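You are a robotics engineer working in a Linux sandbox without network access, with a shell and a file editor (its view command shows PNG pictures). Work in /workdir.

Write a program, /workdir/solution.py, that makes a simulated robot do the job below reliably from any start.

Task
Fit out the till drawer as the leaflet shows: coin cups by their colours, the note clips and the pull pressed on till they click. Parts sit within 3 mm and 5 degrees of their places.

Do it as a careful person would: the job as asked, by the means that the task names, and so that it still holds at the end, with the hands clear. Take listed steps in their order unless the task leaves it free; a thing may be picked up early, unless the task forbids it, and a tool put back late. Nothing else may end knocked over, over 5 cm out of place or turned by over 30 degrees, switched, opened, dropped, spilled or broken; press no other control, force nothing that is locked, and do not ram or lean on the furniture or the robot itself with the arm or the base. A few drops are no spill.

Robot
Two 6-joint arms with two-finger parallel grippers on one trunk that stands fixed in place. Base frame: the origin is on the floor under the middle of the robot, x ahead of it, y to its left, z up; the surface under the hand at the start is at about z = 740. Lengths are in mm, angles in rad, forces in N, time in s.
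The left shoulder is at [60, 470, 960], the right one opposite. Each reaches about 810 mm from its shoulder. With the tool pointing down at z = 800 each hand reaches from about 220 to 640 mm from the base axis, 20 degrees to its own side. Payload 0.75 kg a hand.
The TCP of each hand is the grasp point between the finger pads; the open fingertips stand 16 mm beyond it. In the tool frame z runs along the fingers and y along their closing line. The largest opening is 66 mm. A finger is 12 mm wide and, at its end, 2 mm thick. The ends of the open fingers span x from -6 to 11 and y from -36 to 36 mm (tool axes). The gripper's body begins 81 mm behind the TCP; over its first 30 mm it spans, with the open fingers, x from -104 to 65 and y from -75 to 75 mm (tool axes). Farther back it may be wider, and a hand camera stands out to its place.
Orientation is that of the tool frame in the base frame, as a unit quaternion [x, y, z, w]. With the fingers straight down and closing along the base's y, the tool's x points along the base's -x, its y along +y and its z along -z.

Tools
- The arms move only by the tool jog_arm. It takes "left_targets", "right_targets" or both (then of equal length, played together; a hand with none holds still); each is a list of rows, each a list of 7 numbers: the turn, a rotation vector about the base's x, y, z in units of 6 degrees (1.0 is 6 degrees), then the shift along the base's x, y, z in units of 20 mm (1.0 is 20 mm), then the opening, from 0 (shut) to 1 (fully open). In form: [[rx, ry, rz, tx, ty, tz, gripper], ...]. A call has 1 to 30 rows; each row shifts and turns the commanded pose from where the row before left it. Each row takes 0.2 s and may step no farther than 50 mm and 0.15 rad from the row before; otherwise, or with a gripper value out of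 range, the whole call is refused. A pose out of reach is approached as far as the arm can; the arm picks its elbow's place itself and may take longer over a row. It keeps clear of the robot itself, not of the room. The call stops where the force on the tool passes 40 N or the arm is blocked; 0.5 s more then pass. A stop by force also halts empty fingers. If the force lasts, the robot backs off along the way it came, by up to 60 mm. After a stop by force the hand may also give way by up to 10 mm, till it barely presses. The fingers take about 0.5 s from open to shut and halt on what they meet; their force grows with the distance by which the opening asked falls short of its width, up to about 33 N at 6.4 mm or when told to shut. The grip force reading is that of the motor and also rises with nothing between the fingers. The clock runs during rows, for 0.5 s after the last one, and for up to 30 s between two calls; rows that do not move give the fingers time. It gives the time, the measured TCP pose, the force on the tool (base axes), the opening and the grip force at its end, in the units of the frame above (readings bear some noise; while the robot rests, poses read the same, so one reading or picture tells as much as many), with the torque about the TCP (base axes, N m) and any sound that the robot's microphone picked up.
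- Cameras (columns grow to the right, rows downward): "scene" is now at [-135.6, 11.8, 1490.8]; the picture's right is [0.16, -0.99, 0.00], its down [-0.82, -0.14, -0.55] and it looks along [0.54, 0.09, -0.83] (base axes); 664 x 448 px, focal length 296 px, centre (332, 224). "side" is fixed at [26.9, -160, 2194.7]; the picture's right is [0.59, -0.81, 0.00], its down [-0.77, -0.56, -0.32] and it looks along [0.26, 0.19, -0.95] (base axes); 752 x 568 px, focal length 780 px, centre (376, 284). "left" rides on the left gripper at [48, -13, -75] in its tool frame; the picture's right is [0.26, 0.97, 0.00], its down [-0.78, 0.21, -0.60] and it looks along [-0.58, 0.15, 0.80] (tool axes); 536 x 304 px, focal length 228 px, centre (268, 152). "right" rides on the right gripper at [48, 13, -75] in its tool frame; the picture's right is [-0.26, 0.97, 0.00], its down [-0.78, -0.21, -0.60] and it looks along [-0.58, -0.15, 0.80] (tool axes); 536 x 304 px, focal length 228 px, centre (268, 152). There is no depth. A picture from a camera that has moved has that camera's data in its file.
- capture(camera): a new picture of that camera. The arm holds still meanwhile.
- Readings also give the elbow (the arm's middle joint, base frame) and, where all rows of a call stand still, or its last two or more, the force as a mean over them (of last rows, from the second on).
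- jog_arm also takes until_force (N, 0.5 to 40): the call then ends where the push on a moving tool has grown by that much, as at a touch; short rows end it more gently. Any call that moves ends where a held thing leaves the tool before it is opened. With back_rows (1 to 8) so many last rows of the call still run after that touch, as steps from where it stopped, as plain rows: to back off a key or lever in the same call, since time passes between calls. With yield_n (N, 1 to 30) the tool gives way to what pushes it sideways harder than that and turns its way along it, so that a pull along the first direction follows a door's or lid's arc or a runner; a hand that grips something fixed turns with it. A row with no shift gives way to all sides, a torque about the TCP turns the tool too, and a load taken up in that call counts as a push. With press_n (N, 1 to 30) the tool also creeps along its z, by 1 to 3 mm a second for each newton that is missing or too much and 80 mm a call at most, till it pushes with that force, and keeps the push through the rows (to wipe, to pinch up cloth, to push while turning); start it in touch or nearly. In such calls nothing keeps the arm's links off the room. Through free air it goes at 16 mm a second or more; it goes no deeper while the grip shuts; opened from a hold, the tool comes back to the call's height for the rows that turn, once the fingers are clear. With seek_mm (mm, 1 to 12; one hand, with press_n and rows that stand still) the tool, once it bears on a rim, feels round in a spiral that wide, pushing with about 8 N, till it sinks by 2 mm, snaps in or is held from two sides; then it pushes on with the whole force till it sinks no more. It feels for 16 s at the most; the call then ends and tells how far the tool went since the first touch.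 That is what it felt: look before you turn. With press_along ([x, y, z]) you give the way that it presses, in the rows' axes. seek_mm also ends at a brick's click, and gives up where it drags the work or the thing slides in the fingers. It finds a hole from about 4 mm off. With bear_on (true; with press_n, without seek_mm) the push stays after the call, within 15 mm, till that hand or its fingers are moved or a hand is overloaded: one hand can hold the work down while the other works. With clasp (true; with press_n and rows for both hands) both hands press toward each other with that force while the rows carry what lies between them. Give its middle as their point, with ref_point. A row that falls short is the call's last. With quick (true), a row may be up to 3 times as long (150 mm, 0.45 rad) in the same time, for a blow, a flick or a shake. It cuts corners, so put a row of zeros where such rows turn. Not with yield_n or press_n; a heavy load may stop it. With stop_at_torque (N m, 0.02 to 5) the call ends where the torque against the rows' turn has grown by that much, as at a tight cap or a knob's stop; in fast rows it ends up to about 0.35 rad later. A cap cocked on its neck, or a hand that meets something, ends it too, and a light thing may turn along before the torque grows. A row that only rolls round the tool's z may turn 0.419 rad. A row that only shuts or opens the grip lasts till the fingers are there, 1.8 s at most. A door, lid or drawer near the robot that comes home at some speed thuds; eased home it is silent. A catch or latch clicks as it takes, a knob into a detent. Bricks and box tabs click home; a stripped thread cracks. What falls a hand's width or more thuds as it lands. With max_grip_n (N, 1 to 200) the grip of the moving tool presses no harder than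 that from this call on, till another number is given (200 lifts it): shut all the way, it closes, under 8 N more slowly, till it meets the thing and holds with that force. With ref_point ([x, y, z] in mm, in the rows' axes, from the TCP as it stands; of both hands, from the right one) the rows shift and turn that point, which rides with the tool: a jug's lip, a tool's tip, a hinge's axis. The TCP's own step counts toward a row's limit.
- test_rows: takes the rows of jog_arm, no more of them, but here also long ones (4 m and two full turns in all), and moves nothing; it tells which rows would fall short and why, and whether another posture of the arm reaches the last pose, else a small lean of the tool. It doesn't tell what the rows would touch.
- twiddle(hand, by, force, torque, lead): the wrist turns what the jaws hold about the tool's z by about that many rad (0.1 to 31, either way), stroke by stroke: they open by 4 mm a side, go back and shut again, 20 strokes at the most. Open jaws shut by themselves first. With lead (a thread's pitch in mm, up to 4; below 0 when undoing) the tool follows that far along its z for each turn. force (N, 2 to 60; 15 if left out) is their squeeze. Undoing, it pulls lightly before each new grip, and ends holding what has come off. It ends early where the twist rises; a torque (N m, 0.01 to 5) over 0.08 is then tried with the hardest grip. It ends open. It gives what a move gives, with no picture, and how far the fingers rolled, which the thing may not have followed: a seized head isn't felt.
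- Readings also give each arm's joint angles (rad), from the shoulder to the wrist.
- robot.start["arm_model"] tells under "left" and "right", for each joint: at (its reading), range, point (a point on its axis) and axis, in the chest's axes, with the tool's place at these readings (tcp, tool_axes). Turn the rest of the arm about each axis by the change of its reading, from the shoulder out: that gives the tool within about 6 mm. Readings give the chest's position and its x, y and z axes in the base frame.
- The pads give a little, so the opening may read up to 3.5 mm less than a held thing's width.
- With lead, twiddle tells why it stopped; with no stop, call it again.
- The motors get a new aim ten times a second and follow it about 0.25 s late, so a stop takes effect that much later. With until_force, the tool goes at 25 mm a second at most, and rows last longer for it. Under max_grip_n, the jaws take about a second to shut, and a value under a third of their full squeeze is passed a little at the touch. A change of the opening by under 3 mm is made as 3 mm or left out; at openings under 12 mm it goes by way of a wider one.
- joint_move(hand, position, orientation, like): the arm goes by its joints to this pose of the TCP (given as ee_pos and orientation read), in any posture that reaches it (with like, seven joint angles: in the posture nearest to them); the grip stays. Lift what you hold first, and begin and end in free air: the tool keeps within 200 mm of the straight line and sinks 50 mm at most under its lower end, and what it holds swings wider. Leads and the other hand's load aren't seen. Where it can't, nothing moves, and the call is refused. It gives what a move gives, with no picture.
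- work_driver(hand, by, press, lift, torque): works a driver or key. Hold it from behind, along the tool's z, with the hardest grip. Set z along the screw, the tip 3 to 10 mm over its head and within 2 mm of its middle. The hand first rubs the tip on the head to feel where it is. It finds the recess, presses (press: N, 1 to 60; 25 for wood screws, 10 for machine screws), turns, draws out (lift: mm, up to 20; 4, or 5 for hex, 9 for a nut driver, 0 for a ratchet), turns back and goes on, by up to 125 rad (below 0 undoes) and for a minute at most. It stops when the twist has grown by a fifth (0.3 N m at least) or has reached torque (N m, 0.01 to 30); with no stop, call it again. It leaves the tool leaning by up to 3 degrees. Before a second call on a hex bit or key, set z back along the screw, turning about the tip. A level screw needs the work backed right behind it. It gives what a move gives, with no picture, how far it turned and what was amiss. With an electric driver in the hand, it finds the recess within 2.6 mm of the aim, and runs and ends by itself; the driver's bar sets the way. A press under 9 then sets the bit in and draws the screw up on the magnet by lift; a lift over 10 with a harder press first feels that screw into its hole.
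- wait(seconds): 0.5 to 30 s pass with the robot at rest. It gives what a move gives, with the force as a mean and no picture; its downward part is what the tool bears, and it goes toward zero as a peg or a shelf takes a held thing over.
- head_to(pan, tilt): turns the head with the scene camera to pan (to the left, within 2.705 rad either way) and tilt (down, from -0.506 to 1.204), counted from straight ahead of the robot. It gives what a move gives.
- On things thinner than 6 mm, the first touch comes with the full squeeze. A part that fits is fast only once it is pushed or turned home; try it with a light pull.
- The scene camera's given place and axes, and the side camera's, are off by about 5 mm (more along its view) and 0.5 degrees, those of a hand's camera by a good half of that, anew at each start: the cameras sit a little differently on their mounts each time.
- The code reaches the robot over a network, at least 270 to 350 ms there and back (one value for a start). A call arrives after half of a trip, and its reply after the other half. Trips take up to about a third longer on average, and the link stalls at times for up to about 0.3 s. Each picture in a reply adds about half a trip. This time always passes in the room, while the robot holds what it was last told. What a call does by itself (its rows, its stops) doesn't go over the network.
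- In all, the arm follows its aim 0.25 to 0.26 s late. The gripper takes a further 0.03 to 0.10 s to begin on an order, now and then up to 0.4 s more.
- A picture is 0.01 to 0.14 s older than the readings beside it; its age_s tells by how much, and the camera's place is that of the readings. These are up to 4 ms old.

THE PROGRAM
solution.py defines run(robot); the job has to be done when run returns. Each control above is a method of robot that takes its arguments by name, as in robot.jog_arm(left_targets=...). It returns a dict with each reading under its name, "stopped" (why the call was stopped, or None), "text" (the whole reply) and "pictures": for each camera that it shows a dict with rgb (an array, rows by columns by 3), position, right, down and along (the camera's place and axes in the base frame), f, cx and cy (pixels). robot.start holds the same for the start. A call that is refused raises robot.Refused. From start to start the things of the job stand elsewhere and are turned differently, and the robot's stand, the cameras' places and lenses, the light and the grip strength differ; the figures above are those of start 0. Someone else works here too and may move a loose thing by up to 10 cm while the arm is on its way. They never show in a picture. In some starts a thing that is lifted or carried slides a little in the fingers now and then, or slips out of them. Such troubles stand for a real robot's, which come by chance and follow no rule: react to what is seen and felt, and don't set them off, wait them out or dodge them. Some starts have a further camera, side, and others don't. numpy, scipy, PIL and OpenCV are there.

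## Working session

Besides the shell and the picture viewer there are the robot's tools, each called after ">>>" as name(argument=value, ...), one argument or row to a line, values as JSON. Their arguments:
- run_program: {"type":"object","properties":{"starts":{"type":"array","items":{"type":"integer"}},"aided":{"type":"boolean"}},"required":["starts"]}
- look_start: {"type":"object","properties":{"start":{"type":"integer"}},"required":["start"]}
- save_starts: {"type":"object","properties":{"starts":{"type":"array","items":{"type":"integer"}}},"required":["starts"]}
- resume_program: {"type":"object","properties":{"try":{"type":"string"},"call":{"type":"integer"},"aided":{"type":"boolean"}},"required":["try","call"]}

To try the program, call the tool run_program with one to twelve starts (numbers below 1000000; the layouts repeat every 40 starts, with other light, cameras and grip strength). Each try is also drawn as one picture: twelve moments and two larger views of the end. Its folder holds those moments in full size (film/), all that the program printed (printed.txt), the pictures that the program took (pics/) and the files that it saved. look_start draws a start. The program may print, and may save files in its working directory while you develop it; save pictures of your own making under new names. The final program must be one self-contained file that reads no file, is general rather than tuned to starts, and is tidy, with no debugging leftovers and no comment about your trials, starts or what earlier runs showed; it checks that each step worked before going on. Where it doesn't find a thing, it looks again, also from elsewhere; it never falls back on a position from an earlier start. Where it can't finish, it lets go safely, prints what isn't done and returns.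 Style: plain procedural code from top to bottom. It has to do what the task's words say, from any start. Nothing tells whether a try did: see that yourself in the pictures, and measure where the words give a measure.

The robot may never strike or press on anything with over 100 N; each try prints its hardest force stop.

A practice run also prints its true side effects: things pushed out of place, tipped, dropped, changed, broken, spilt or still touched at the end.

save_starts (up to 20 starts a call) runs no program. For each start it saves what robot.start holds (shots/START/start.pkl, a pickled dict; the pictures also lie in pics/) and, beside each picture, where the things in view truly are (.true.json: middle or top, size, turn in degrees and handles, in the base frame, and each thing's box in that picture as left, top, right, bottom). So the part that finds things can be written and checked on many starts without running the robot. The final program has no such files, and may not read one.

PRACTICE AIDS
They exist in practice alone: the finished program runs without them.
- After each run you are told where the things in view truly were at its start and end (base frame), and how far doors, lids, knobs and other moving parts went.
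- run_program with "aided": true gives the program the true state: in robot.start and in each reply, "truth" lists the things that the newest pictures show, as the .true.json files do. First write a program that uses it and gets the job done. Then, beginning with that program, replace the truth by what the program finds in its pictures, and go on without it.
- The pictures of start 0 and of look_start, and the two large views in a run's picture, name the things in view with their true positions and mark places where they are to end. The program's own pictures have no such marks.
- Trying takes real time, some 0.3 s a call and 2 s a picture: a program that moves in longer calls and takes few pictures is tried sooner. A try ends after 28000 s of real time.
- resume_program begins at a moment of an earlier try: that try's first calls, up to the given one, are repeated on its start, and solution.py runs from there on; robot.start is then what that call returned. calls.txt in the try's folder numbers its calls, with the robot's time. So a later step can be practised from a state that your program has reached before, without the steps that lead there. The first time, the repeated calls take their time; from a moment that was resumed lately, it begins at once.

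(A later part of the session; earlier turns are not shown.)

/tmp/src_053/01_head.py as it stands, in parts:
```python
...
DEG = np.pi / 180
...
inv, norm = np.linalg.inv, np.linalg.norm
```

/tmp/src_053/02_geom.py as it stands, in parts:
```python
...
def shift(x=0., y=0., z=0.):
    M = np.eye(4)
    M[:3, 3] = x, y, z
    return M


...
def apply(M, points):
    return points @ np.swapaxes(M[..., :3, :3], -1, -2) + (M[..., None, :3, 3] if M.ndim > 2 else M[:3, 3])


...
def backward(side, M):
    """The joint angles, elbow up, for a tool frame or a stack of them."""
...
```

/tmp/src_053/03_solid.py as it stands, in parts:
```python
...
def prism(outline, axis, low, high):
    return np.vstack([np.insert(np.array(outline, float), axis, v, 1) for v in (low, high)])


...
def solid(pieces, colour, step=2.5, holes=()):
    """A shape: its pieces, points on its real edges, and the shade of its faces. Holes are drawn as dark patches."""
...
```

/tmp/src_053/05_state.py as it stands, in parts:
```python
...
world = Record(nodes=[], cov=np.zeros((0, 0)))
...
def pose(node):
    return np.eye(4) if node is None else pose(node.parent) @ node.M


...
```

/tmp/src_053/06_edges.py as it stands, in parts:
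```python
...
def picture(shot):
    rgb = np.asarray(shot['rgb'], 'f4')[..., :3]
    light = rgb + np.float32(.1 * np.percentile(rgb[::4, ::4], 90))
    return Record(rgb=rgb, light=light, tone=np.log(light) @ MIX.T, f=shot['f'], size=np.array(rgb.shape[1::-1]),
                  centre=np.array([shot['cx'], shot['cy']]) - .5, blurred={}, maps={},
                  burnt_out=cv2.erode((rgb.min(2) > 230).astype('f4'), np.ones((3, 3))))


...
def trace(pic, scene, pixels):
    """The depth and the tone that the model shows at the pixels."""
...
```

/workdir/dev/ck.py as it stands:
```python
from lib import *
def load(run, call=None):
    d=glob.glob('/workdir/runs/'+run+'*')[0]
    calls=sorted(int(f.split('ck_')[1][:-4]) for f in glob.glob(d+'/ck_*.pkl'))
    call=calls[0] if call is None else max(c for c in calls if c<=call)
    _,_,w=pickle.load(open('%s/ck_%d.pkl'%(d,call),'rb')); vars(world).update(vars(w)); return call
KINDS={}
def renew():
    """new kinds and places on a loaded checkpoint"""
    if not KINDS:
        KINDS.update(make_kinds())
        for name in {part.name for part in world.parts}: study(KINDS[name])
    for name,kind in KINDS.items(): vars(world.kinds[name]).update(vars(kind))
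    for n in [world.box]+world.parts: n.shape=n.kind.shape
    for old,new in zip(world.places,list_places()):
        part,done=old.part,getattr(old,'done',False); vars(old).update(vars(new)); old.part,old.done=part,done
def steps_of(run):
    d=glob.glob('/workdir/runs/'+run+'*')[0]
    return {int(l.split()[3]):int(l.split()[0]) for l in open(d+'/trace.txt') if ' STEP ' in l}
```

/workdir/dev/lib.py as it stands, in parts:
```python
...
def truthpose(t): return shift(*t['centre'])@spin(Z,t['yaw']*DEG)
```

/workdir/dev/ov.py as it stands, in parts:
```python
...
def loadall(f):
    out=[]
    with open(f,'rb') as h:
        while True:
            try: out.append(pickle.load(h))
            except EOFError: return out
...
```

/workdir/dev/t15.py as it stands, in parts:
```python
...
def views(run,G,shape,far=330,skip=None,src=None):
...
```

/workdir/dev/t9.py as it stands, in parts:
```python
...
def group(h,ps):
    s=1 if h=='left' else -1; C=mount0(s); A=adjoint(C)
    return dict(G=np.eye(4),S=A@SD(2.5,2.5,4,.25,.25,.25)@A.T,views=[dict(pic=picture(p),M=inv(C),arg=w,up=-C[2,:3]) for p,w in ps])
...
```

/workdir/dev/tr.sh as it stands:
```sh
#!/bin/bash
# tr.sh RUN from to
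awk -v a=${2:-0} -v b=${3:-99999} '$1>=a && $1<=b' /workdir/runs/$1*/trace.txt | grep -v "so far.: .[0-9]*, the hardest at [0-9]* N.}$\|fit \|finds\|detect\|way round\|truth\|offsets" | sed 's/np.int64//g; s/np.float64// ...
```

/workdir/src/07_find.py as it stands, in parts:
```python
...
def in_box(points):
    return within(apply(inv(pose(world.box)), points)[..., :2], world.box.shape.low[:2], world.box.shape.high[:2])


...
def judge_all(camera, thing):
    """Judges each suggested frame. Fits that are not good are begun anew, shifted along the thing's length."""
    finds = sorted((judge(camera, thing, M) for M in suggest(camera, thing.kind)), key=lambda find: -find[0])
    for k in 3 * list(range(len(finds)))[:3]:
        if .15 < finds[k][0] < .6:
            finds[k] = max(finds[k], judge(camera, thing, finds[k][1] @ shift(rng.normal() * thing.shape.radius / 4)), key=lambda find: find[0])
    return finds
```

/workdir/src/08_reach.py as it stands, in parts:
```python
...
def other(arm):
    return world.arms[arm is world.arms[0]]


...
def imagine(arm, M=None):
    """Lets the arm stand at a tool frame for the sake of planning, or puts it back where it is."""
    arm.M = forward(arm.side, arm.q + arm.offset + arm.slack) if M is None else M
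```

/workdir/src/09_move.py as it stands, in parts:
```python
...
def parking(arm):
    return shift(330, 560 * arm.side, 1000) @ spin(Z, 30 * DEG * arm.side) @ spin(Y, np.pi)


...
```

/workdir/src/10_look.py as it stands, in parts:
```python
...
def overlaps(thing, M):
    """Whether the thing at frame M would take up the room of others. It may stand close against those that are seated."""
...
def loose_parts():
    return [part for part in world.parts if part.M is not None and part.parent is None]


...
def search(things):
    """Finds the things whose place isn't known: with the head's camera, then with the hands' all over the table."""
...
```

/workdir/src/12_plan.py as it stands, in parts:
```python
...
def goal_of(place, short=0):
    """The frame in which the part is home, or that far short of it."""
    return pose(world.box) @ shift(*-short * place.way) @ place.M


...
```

View /workdir/v/m.png

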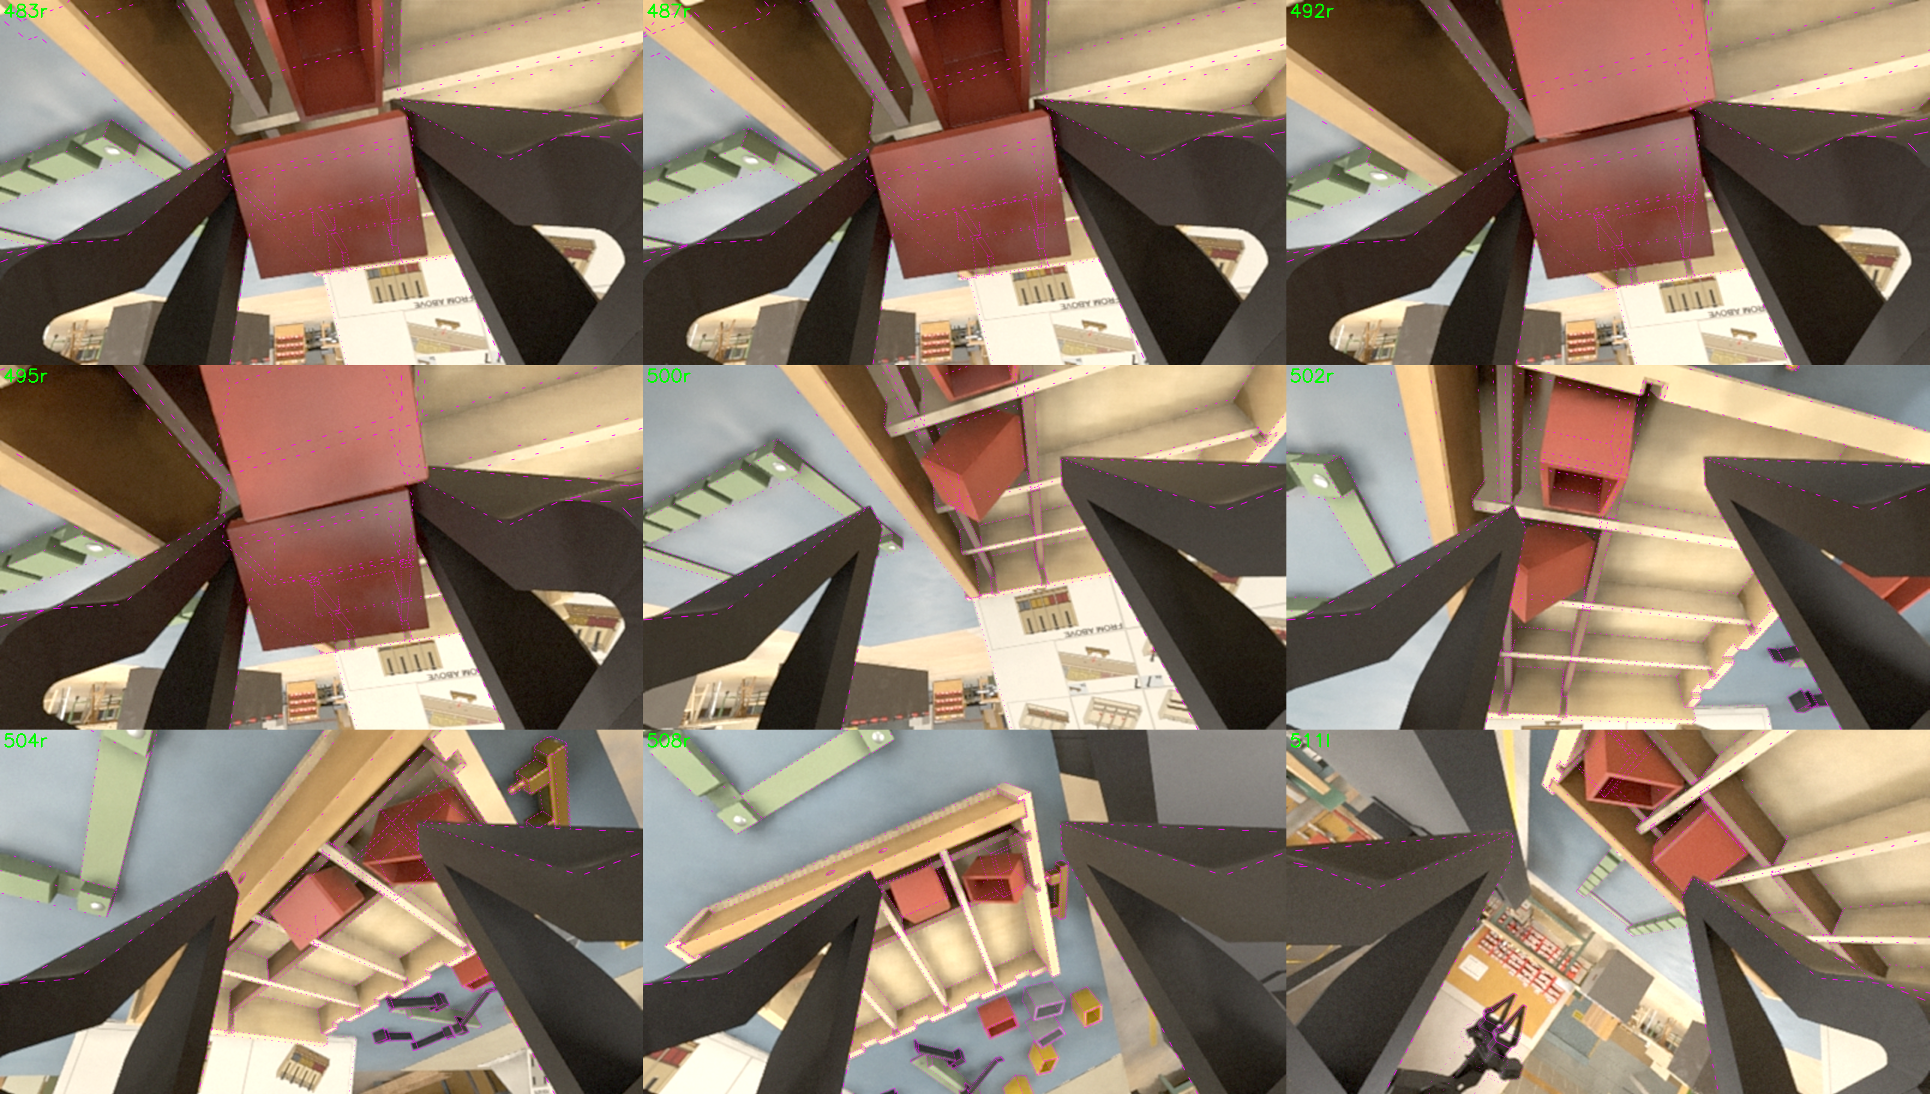

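```bash
cd /workdir/dev; grep -E "^4(5[4-9]|6[0-9]|7[0-5]) " /workdir/runs/057_start213/trace.txt | cut -c1-150 | grep -v truth; python3 ov.py 057_start213 3 0.6 456 458 460 467 469 471
```

```text
454 934     fit r box  n491 s0.74 w0.70 u4 d1.7 
454 934     fit r red cup  n100 s0.16 w0.08 u0 d0.2 BAD
454 934     fit r red cup again n100 s0.16 w0.08 u0 d0.3 BAD
454 934     fit r red cup again n99 s0.36 w0.27 u4 d6.3 BAD
454 934   unconfirmed red cup False 0.17
454 934   finds right {'red cup': [0.6, 0.41, 0.2, 0.17]}
454 934     fit r red cup  n149 s0.70 w0.62 u2 d2.4 
454 934   way round red cup [30.2 31.9 33.1 39.  49.4 33.3 54.8 44.4 41.7 61.  46.7] [30.2 31.9 33.1 39.  49.4 33.3 54.8 44.4 41.7 61.  46.7]
454 934   detect red cup 0.6 [323. -39. 784.] True
456 940     fit r box  n177 s0.64 w0.57 u3 d0.9 
456 940     fit r red cup  n149 s0.75 w0.70 u4 d2.2 
456 940   confirmed red cup 0.71
456 940 pick cost 0.64 ['red cup', 'right'] [np.int64(265), 13]
458 942     fit r box  n250 s0.68 w0.61 u2 d1.0 
458 942     fit r red cup  n152 s0.61 w0.57 u0 d0.2 
460 945     fit r box  n213 s0.68 w0.63 u2 d0.7 
460 945     fit r red cup  n160 s0.58 w0.53 u1 d0.2 
460 945     fit r red cup again n160 s0.58 w0.54 u1 d0.3 
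460 945     fit r red cup again n161 s0.58 w0.53 u0 d0.4 
463 951 closed right red cup 49 48.2
464 953 direct [1.   0.86]
464 953 change 12.13 6.13
467 961     fit r box  n194 s0.72 w0.66 u1 d0.5 
467 961     fit r red cup  n156 s0.55 w0.48 u1 d1.1 
467 961     fit r red cup again n157 s0.54 w0.45 u0 d0.7 
467 961     fit r red cup again n162 s0.38 w0.30 u2 d3.9 BAD
469 963     fit r box  n170 s0.73 w0.68 u0 d0.3 
469 963     fit r red cup  n157 s0.31 w0.17 u2 d0.3 BAD
469 963     fit r red cup again n157 s0.33 w0.18 u2 d0.4 BAD
469 963     fit r red cup again n158 s0.59 w0.51 u2 d2.6 
469 963 doubt 0.46
471 967     fit r box  n150 s0.72 w0.67 u2 d0.9 
471 967     fit r red cup  n149 s0.15 w0.11 u0 d0.1 BAD
471 967     fit r red cup again n149 s0.16 w0.13 u1 d0.4 BAD
471 967     fit r red cup again n146 s0.63 w0.52 u6 d10.6 
471 967 aim [ 1.85  3.3  57.17] [11.29  4.32 66.03]
473 970     fit r box  n109 s0.37 w0.17 u0 d0.1 BAD
473 970     fit r box again n109 s0.37 w0.17 u0 d0.2 BAD
473 970     fit r box again n109 s0.37 w0.18 u0 d0.6 BAD
473 970     fit r red cup  n136 s0.07 w0.03 u0 d0.0 BAD
473 970     fit r red cup again n136 s0.07 w0.03 u0 d0.1 BAD
473 970     fit r red cup again n115 s0.45 w0.28 u10 d19.2 BAD
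473 970 aim [ 8.47 -1.46 39.9 ] [ 9.24 -1.21 40.21]
475 974     fit r box  n99 s0.36 w0.16 u2 d0.9 BAD
475 974     fit r box again n99 s0.34 w0.12 u1 d1.1 BAD
475 974     fit r box again n139 s0.30 w0.17 u10 d20.6 BAD
475 974 aim [ 2.16 -4.77 33.29] [ 2.49 -4.05 34.38]
```

View /workdir/v/m.png

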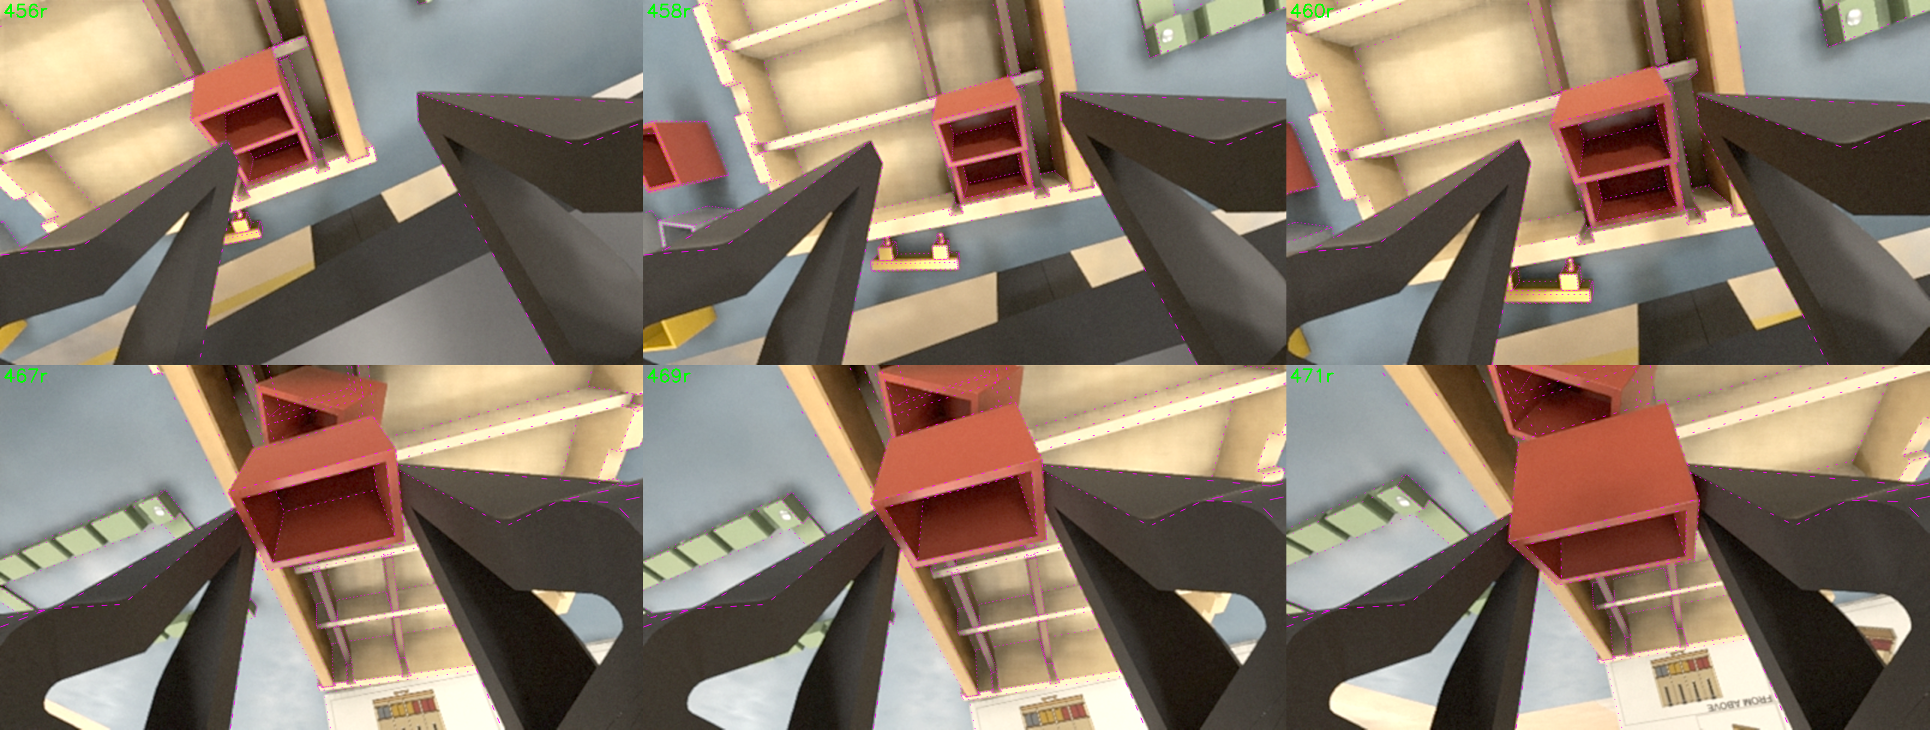

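```bash
cd /workdir/dev; ./tr.sh 057_start218 686 762 150 | head -40; python3 ov.py 057_start218 4 0.5 664 696 703 709 733 739 742 744 746 748 750 758
```

```text
688 1470   unconfirmed yellow cup False 0.19
691 1481   confirmed yellow cup 0.59
691 1481 pick cost 3.18 ['yellow cup', 'right'] [(268), 13]
700 1504 closed right yellow cup 49 49.0
701 1506 direct [2.28  inf]
701 1506 change 12.91 7.58
705 1511 doubt 0.7
707 1517 doubt 0.73
709 1521 doubt 0.8
714 1528 aim [ 2.45  0.61 43.1 ] [ 3.14  0.8  43.76]
717 1532 aim [ 4.04 -0.02 42.62] [ 4.21  0.05 42.81]
719 1536 aim [ 3.63  0.58 43.  ] [ 3.74  0.76 43.26]
722 1551 pressed 31.58 [-4.3, -4.7, 1.3]
724 1551 height [ 0.15  0.43 31.64] [ 1.12  0.87 32.13]
728 1568 pressed 17.14 [-0.3, -1.7, 2.4]
730 1568 height [-0.28 -0.88 15.88] [ 0.1  -0.47 16.32]
732 1573 pressed 3.57 [0.3, 0.0, 3.7]
734 1573 height [-0.12 -1.27  2.87] [ 0.02 -0.96  3.33]
744 1592 RESULT yellow cup True False [-0.7 -1.3 -2.9] [ 0.76  0.74 -0.74]
744 1592 STEP 10 yellow cup cpu 91 real 2386
748 1598 RESULT red cup True False [ 0.68 -1.75 -1.78] [4.05 1.48 4.41]
748 1598 pick cost 3.39 ['red cup', 'right'] [(263), 13]
756 1612 closed right red cup 49 48.5
758 1614 pressed 53.73 None
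759 1614 height [ 1.03 -3.56 47.38] [ 2.8   0.04 51.73]
760 1617 direct [ inf 0.77]
760 1617 change 13.03 7.3
```

View /workdir/v/m.png

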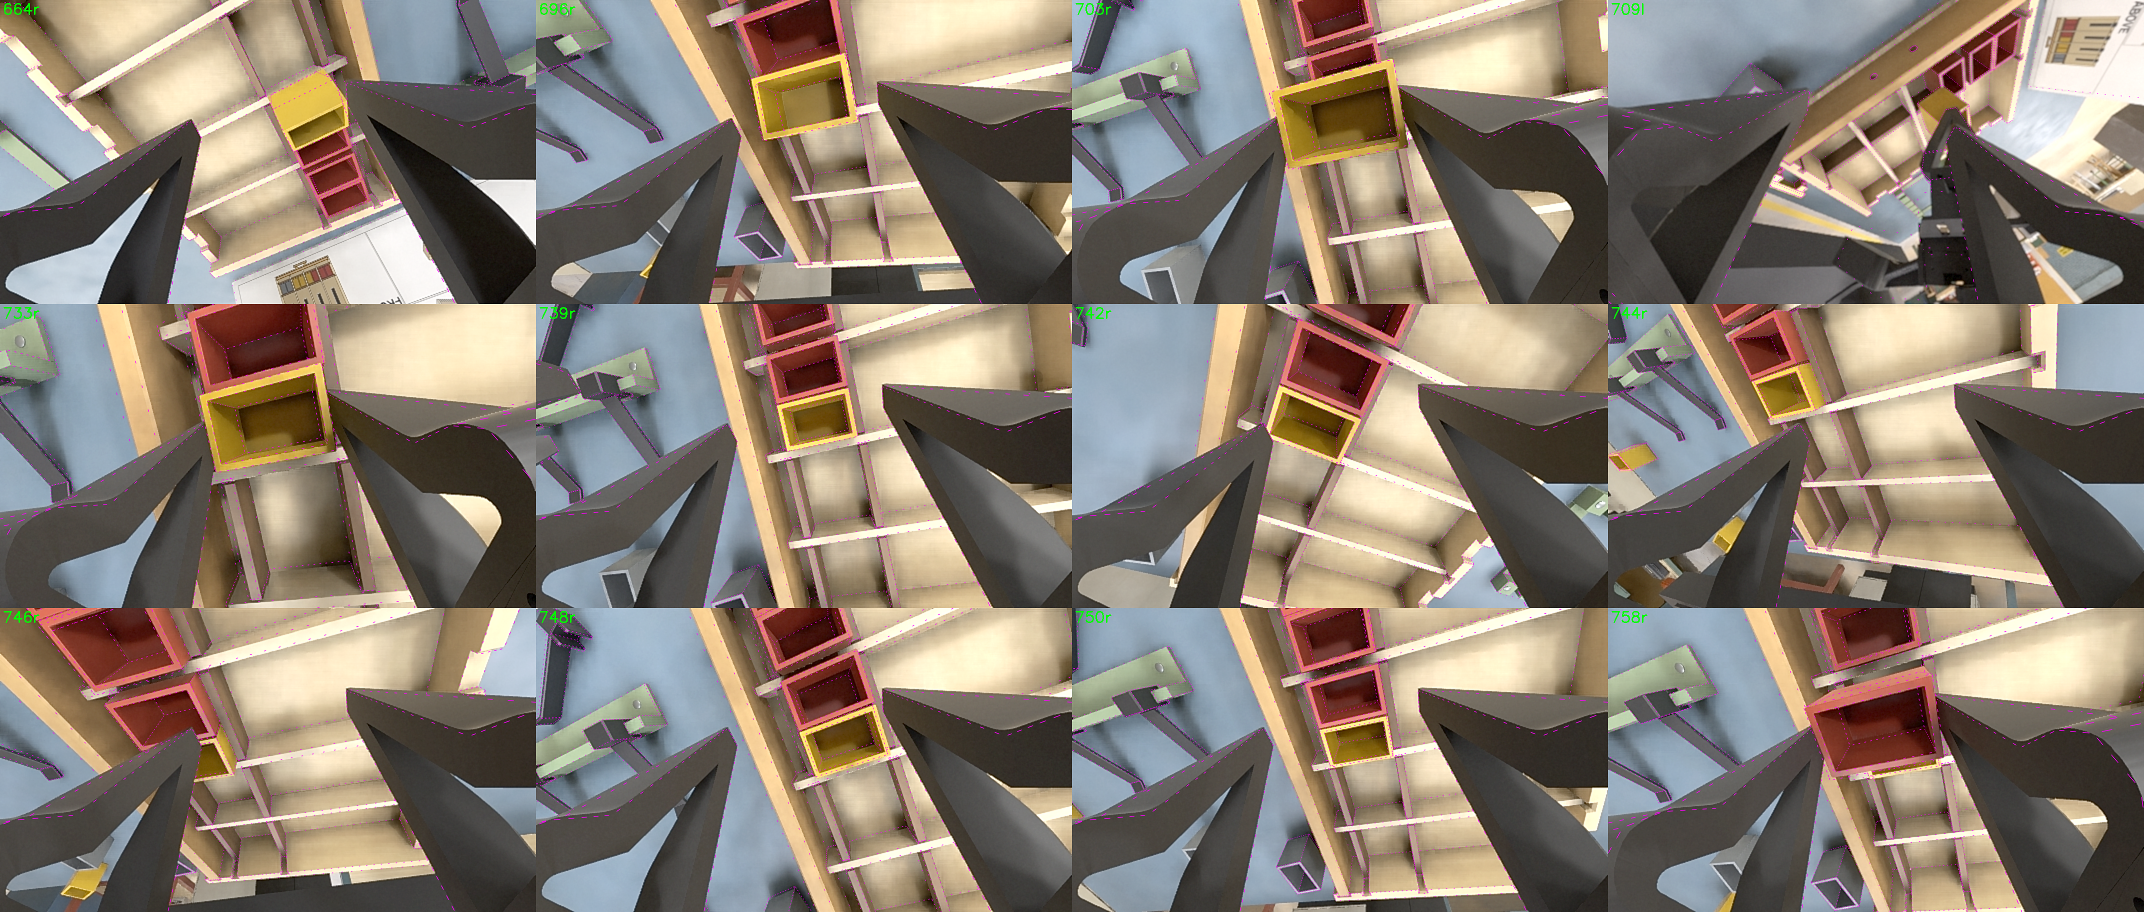

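```bash
cd /workdir/dev; grep -E "^(78[5-9]|79[0-9]|80[0-9]|81[0-9]) " /workdir/runs/057_start219/trace.txt | cut -c1-150 | grep -v "truth\|fit . box\|fit . r[ai]\|fit . note\|fit . pull\|again" | head -50; python3 ov.py 057_start219 4 0.5 789 791 794 796 798 802 804 807 809 811 813 815
```

```text
787 1636   finds scene {}
789 1641     fit r grey cup  n70 s0.70 w0.64 u0 d0.3 
789 1641   finds right {}
789 1641   finds right {'grey cup': [0.54, 0.51, 0.5, 0.47]}
789 1641     fit r grey cup  n150 s0.53 w0.46 u0 d2.6 
789 1641   way round grey cup [ 0.3 18.4  2.   8.8  8.3 12.3 -0.6 -1.4  6.5 12.5  4.9] [ 0.3 18.4  2.   8.8  8.3 12.3 -0.6 -1.4  6.5 12.5  4.9]
789 1641   detect grey cup 0.54 [445. -68. 802.] True
791 1645     fit r grey cup  n123 s0.28 w0.20 u1 d1.2 BAD
791 1645   way round grey cup [ 4.  11.2 10.  11.4  6.3  9.4  6.3  3.6  6.4 10.3 10.4] [ 4.2 29.6 12.  20.1 14.6 21.7  5.7  2.3 12.9 22.7 15.3]
791 1645   confirmed grey cup 0.4
791 1645 pick cost 7.89 ['grey cup', 'left'] [np.int64(43), 13]
794 1655     fit l grey cup  n108 s0.19 w0.12 u1 d1.0 BAD
796 1661     fit l grey cup  n114 s0.21 w0.17 u8 d6.5 BAD
796 1661 TROUBLE the grey cup is not where it was
798 1668   finds scene {}
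800 1672   finds right {}
800 1672   finds right {'grey cup': [0.48, 0.44, 0.42, 0.39]}
800 1672     fit r grey cup  n67 s0.46 w0.45 u2 d3.8 
800 1672   way round grey cup [  0.   14.2  13.2  -2.4 -12.6  20.6   9.1   7.7   0.9   4.9   7. ] [  0.   14.2  13.2  -2.4 -12.6  20.6   9.1   7.7   0
800 1672     fit r grey cup  n88 s0.36 w0.30 u6 d19.4 BAD
800 1672   way round grey cup [11.7  5.2 -0.8 -2.4  3.1  0.3 21.6 18.1 14.7 16.2 14.1] [11.7  5.2 -0.8 -2.4  3.1  0.3 21.6 18.1 14.7 16.2 14.1]
800 1672   detect grey cup 0.48 [451. -63. 782.] True
802 1677     fit r grey cup  n103 s0.23 w0.20 u1 d0.9 BAD
802 1677   unconfirmed grey cup False 0.23
802 1677   finds right {'grey cup': [0.62, 0.42, 0.38, 0.29]}
802 1677     fit r grey cup  n99 s0.59 w0.57 u2 d2.5 
802 1677   way round grey cup [25.2 26.9 29.2 20.8 20.6 19.4 29.3 24.2 15.5 31.2 25.6] [25.2 26.9 29.2 20.8 20.6 19.4 29.3 24.2 15.5 31.2 25.6]
802 1677   detect grey cup 0.62 [445. -66. 772.] True
804 1682     fit r grey cup  n94 s0.18 w0.12 u0 d0.2 BAD
804 1682   unconfirmed grey cup False 0.29
804 1682   finds right {'grey cup': [0.46, 0.43, 0.38, 0.34]}
804 1682     fit r grey cup  n109 s0.46 w0.33 u2 d7.6 
804 1682   way round grey cup [ 0.  15.7  8.3 -1.7 -4.1 -0.4 -1.5  4.8 11.2 16.4 16.6] [ 0.  15.7  8.3 -1.7 -4.1 -0.4 -1.5  4.8 11.2 16.4 16.6]
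804 1682     fit r grey cup  n153 s0.34 w0.24 u2 d4.9 BAD
804 1682   detect grey cup 0.46 [453. -58. 782.] False
804 1682     fit r grey cup  n109 s0.48 w0.39 u1 d1.2 
804 1682   way round grey cup [ 0.  17.2 20.3  9.2 -0.2 -1.9 -4.9  3.9 14.  18.9 18.3] [ 0.  17.2 20.3  9.2 -0.2 -1.9 -4.9  3.9 14.  18.9 18.3]
804 1682     fit r grey cup  n69 s0.44 w0.36 u4 d3.9 
804 1682   way round grey cup [ 0.   5.8  6.2  6.7 12.3 13.4  9.5  6.1 18.1 14.3 16.9] [ 0.   5.8  6.2  6.7 12.3 13.4  9.5  6.1 18.1 14.3 16.9]
804 1682   detect grey cup 0.43 [455. -60. 784.] True
807 1694     fit l grey cup  n140 s0.12 w0.09 u0 d0.6 BAD
807 1694   unconfirmed grey cup False 0.13
809 1697   finds left {}
809 1697   finds left {'grey cup': [0.28, 0.27, 0.24, 0.2]}
811 1702   finds left {}
811 1702   finds left {'grey cup': [0.44, 0.34, 0.34, 0.32]}
811 1702     fit l grey cup  n69 s0.58 w0.30 u0 d2.4 
811 1702   way round grey cup [ 0.  11.6  0.5  6.  20.   0.6 17.3 12.   9.6  2.  -4. ] [ 0.  11.6  0.5  6.  20.   0.6 17.3 12.   9.6  2.  -4. ]
811 1702     fit l grey cup  n121 s0.39 w0.32 u3 d13.3 BAD
811 1702   way round grey cup [ 9.4 -5.3  4.7 -0.7  0.1  0.8  7.4 -4.   9.2  9.2  9. ] [ 9.4 -5.3  4.7 -0.7  0.1  0.8  7.4 -4.   9.2  9.2  9. ]
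```

View /workdir/v/m.png

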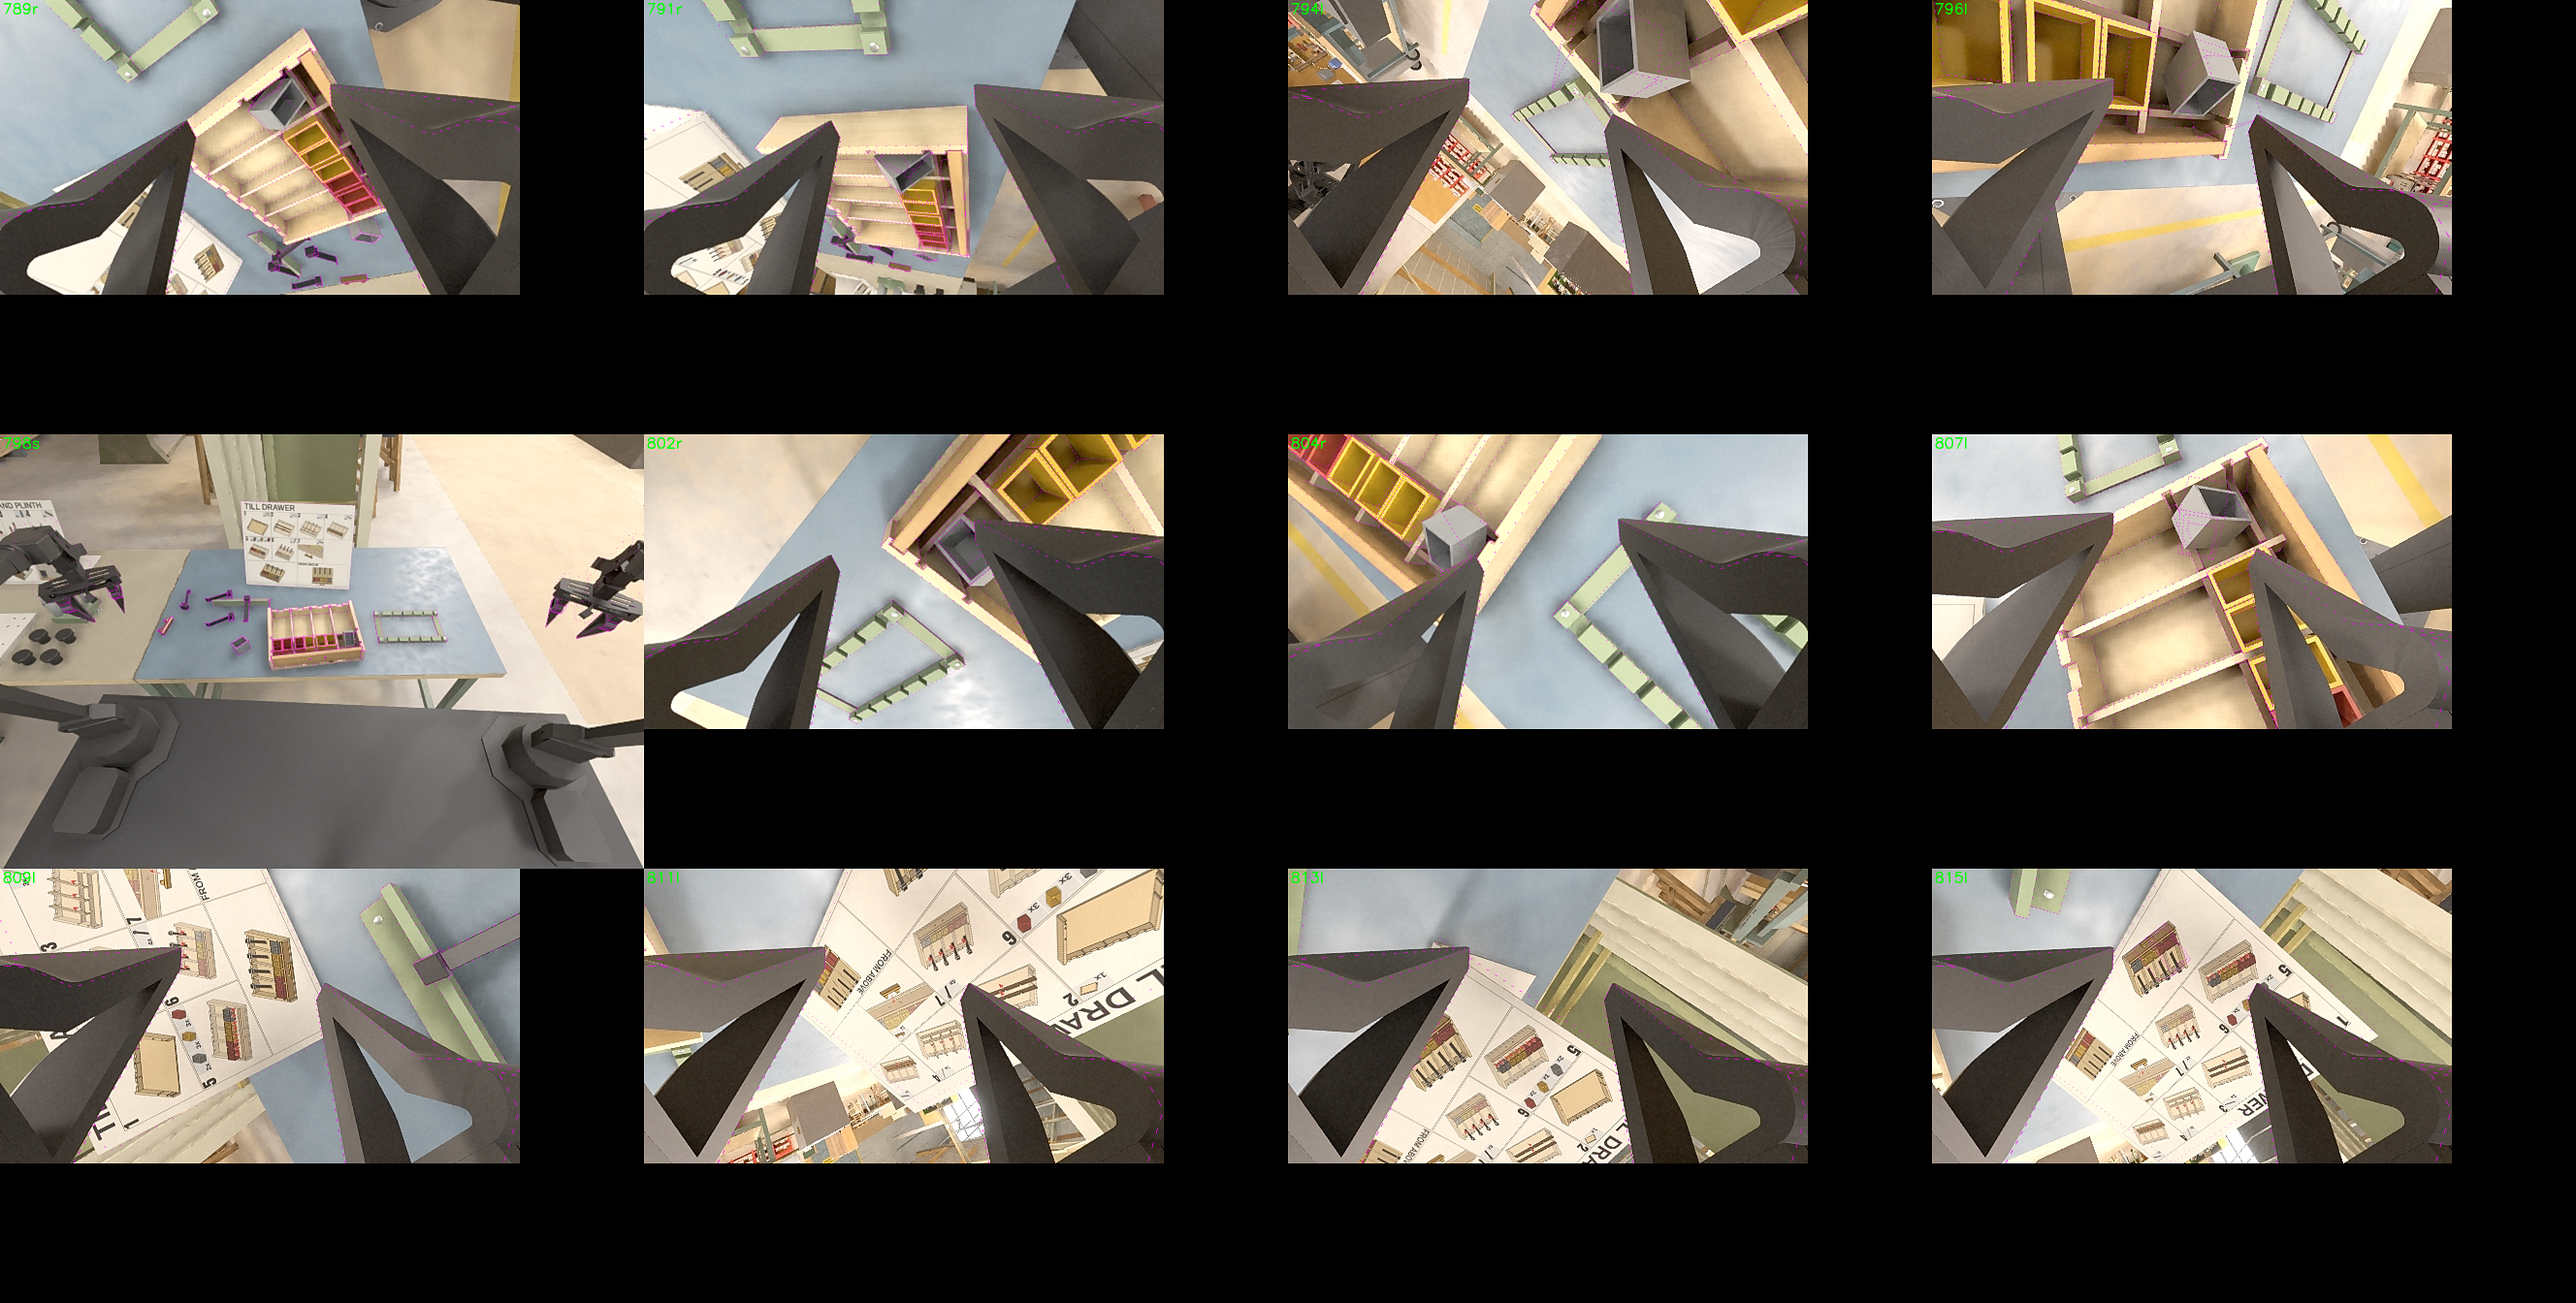

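```bash
cd /workdir/dev; nproc; sed -n '/^def match/,/^$/p;/^def fit_edges/,/^def /p' ../src/06_edges.py; cat > b1.py <<'EOF'
from ck import *
from ov import loadall
import lib, re
lib.dev_note=lib.dev_fit=lib.dev_done=lambda *a: None
def cases():
    out=[]
    for d in sorted(glob.glob('/workdir/runs/057_*')+glob.glob('/workdir/runs/056_start203')):
        run=d.split('/')[-1]; L=open(d+'/trace.txt').read().split('\n'); V={v['call']:v for v in loadall(d+'/views.pkl')}
        kind=None
        for i,l in enumerate(L):
            if ' STEP ' in l: kind=re.search(r'STEP -?\d+ (.*) cpu',l).group(1)
            if 'TROUBLE a part slipped' in l:
                a=int(l.split()[0]); b=next((int(m.split()[0]) for m in L[i:] if ' pick cost ' in m),a+40)
                n=0
                for c in sorted(V):
                    v=V[c]
                    if a<c<=min(b+(20 if '219' in run else 0),a+40) and v['cam']!='scene' and v['truth']:
                        tb=[t for t in v['truth'] if t['name'].endswith('box')]
                        if not tb: continue
                        load(run,c); B=dict(v['bodies']).get('box')
                        if B is None: continue
                        T=B@shift(z=27)@inv(truthpose(tb[0])); world.box.M=B
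                        for t in v['truth']:
                            p=apply(T,np.array(t['centre'],float))
                            if t['name'].split()[-1]==kind.split()[-1] and ('cup' in kind or t['name'].endswith(kind)) and in_box(p) and all(norm(p-goal_of(pl)[:3,3])>8 for pl in world.places if pl.done):
                                q=apply(inv(v['C']),p); uv=q[:2]/q[2]*v['f']
                                if abs(uv[0])<200 and abs(uv[1])<125 and norm(q)<330 and n<6: out.append((run,c,kind,p,t,v)); n+=1
    return out
def prepare(case):
    run,c,kind,p,t,v=case; load(run,c); v=dict(v); v['rgb']=cv2.imread(f'/workdir/runs/{run}/v/{c}.png')[...,::-1]
    world.under_leaflet = solid([prism([(-20, -30), (165, -30), (165, 254)], X, -213, 213)], "white", 40)
    arm=[a for a in world.arms if a.name==v['cam']][0]; cam=arm.camera; cam.pic=picture(v)
    for a,M in ((arm,v['C']@inv(cam.M)),(other(arm),parking(other(arm)))):
        a.q=backward(a.side,M)-a.offset-a.slack; imagine(a)
        for f,s in zip(a.fingers,(-1,1)): f.M[Y,3]=33*s
    world.box.M=dict(v['bodies'])['box']
    gone=[q for q in loose_parts() if q.name==kind and not any(n==kind and norm(M[:3,3]-pose(q)[:3,3])<10 for n,M in v['bodies'])]
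    for q in gone: q.M=None
    return cam,gone[0]
def one(case):
    cam,thing=prepare(case); t0=time.process_time(); p=case[3]
    finds=[f for f in judge_all(cam,thing) if not overlaps(thing,f[1])]
    s,M=max(finds,key=lambda f:f[0],default=(0,np.eye(4))); e=norm(apply(M,thing.shape.middle)-p); tilt=np.arccos(M[2,2].clip(-1,1))/DEG
    return s,e,tilt,time.process_time()-t0,M
if __name__=='__main__':
    if not os.path.exists('b1.pkl'): pickle.dump(cases(),open('b1.pkl','wb'))
    C=pickle.load(open('b1.pkl','rb'))
    import multiprocessing as mp
    R=mp.Pool(os.cpu_count()).map(one,C,1); good=0; line=[]
    for c,(s,e,tilt,t,M) in zip(C,R):
        ok=e<6 and abs(tilt-c[4]['tilt'])<7 and s>.42; good+=ok
        line.append('%s:%d %s t%d %s%.2f/%.0f'%(c[0][-3:],c[1],c[2][0],c[4]['tilt'],'' if ok else 'XX',s,e))
    if len(sys.argv)>1: print(' | '.join(l for l in line if sys.argv[1]=='a' or 'XX' in l))
    print(good,len(C),'cpu',np.mean([r[3] for r in R])); pickle.dump(R,open('b1r.pkl','wb'))
EOF
time python3 b1.py a
```

```text
2
def fit_edges(pic, shape, M, spread, others, up):
    """Fits a shape, expected at frame M in the camera with the given spread. None if too little of it shows."""
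    twist, prior = np.zeros(6), inv(spread)
    edges = visible_edges(pic, shape, M, others, up)
    if len(edges.index) < 10:
        return None
    doubt = np.sqrt(np.mean((edges.slope @ spread * edges.slope).sum(1)))
    if doubt > 2.5:
        twist = search_twist(pic, edges, spread)
    for reach, widths in [(6, (3, 2, 2)), (4, (2, 1.5, 1, 1)), (3, (1, .7, .7))][0 if doubt > 2.5 else 1:]:
        if twist.any():
            edges = visible_edges(pic, shape, M @ frame_of(twist), others, up)
        if len(edges.index) < 10:
            return None
        where, strength = edge_peaks(pic, edges, reach)
        change = np.zeros(6)
        for width in widths:
            weights = strength * np.exp(-.5 * ((where - (edges.slope @ change)[:, None]) / width) ** 2)
            total = weights.sum(1)
            found, trust = (weights * where).sum(1) / (total + 1e-12), total / (total + .15)
            weighted = edges.slope.T * trust / (width ** 2 * (2 + len(trust) / 60))
            info, pull = weighted @ edges.slope, weighted @ (found + edges.slope @ twist)
            change = np.linalg.solve(info + prior, pull) - twist
        twist = twist + change
    ways, trust = unit(edges.slope[:, :3]), np.maximum(trust, .4 * sample(pic.burnt_out, edges.pixels))
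    shares = np.linalg.solve(ways.T @ ways + 5 * np.eye(3), ways.T * trust @ ways + 5 * trust.mean() * np.eye(3))
    return Record(twist=twist, info=info, pull=pull, score=trust.mean(), count=len(trust), edges=edges, trust=trust,
                  surprise=twist @ prior @ twist, weakest=np.linalg.eigvals(shares).real.min())


def in_line_with(shape, M, bodies):
def match(camera, thing, M=None, spread=None):
    """Fits the thing in the camera's last picture, from where it is expected or from frame M on."""
    view = inv(pose(camera))
    M = view @ (pose(thing) if M is None else M)
    spread = relation(thing, camera)[1] if spread is None else spread
    return fit_edges(camera.pic, thing.shape, M, spread, neighbours(camera, thing, M), view[:3, Z])
203:643 y t39 XX0.49/17 | 203:645 y t39 XX0.49/17 | 213:271 s t9 XX0.62/16 | 213:274 s t9 XX0.49/14 | 213:452 r t26 0.65/4 | 213:454 r t26 0.66/2 | 213:456 r t26 XX0.54/12 | 214:165 l t9 XX0.71/63 | 214:167 l t9 XX0.54/20 | 214:386 s t90 XX0.55/32 | 214:406 s t90 XX0.71/93 | 214:409 s t90 XX0.51/25 | 215:373 s t0 XX0.61/7 | 215:376 s t0 0.78/2 | 215:575 r t46 XX0.56/26 | 215:578 r t46 0.69/1 | 215:772 y t42 0.68/3 | 215:774 y t42 XX0.56/4 | 215:889 g t44 XX0.40/12 | 215:891 g t44 0.63/3 | 215:893 g t44 XX0.62/2 | 216:464 r t42 XX0.60/15 | 216:466 r t42 0.72/4 | 216:574 y t36 XX0.50/26 | 216:577 y t36 XX0.73/11 | 216:579 y t36 XX0.61/9 | 217:179 s t6 XX0.63/16 | 217:181 s t6 XX0.47/22 | 217:563 r t47 XX0.48/5 | 217:565 r t47 XX0.42/38 | 217:664 r t34 XX0.60/6 | 217:666 r t34 XX0.70/5 | 217:741 r t0 XX0.65/82 | 217:741 r t90 XX0.59/26 | 217:743 r t0 XX0.59/95 | 217:743 r t90 XX0.53/15 | 217:745 r t0 XX0.59/112 | 217:745 r t90 XX0.59/19 | 217:924 y t0 0.65/2 | 217:927 y t0 XX0.64/18 | 217:1010 y t34 XX0.63/26 | 217:1012 y t34 XX0.56/13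 | 218:438 r t39 XX0.55/3 | 218:441 r t39 XX0.51/11 | 218:664 y t30 XX0.59/22 | 218:666 y t30 XX0.49/15 | 218:679 y t30 XX0.49/24 | 218:681 y t30 XX0.17/28 | 218:685 y t30 XX0.54/33 | 218:688 y t30 XX0.48/9 | 219:567 y t60 XX0.68/32 | 219:570 y t60 XX0.38/12 | 219:573 y t60 XX0.66/15 | 219:575 y t60 XX0.25/27 | 219:577 y t60 XX0.62/5 | 219:579 y t60 XX0.59/13 | 219:626 y t23 XX0.72/6 | 219:628 y t23 0.61/3 | 219:630 y t23 XX0.67/4 | 219:632 y t23 XX0.60/5 | 219:638 y t3 XX0.55/63 | 219:640 y t1 XX0.47/41 | 219:789 g t46 XX0.58/14 | 219:791 g t46 XX0.41/295 | 219:794 g t46 XX0.39/2 | 219:796 g t46 XX0.32/19 | 219:800 g t46 XX0.50/8 | 219:802 g t46 XX0.62/12 | 219:940 g t40 XX0.44/78 | 219:940 g t90 XX0.43/22 | 219:942 g t40 XX0.42/279 | 219:942 g t90 XX0.52/225 | 220:570 y t61 XX0.61/4 | 220:573 y t61 XX0.27/17 | 220:575 y t61 XX0.50/17 | 220:577 y t61 XX0.71/5 | 220:587 y t61 XX0.70/27 | 220:590 y t61 XX0.42/8 | 220:819 g t27 XX0.58/10 | 220:821 g t27 XX0.48/234 | 221:123 l t0 0.72/1 | 221:125 l t0 0.78/1 | 221:444 r t90 XX0.68/24 | 221:446 r t90 0.63/3 | 221:449 r t90 XX0.40/28 | 221:580 y t31 XX0.68/13 | 221:583 y t31 XX0.70/4 | 221:699 y t0 XX0.72/3 | 221:701 y t0 XX0.57/24 | 221:762 g t0 0.66/5 | 221:764 g t0 XX0.63/239 | 221:772 g t0 0.62/3 | 223:393 r t40 XX0.55/26 | 223:395 r t40 XX0.46/8 | 223:397 r t40 XX0.62/12 | 223:512 r t0 XX0.68/6 | 223:514 r t0 XX0.62/86 | 223:517 r t0 XX0.44/7 | 223:519 r t0 0.69/1 | 223:671 y t0 XX0.43/11 | 223:673 y t0 XX0.64/3 | 223:808 g t40 0.62/1 | 223:810 g t40 XX0.66/6 | 224:256 l t9 XX0.62/20 | 224:258 l t9 XX0.63/76 | 224:260 l t9 XX0.54/72 | 224:702 y t33 XX0.57/6 | 224:705 y t33 XX0.29/16 | 224:708 y t33 XX0.60/6 | 224:710 y t33 XX0.40/19 | 224:925 g t30 XX0.64/6 | 224:927 g t30 0.63/6
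17 112 cpu 0.8452579057500001
real	0m51.201s
user	1m34.916s
sys	0m3.674s
```

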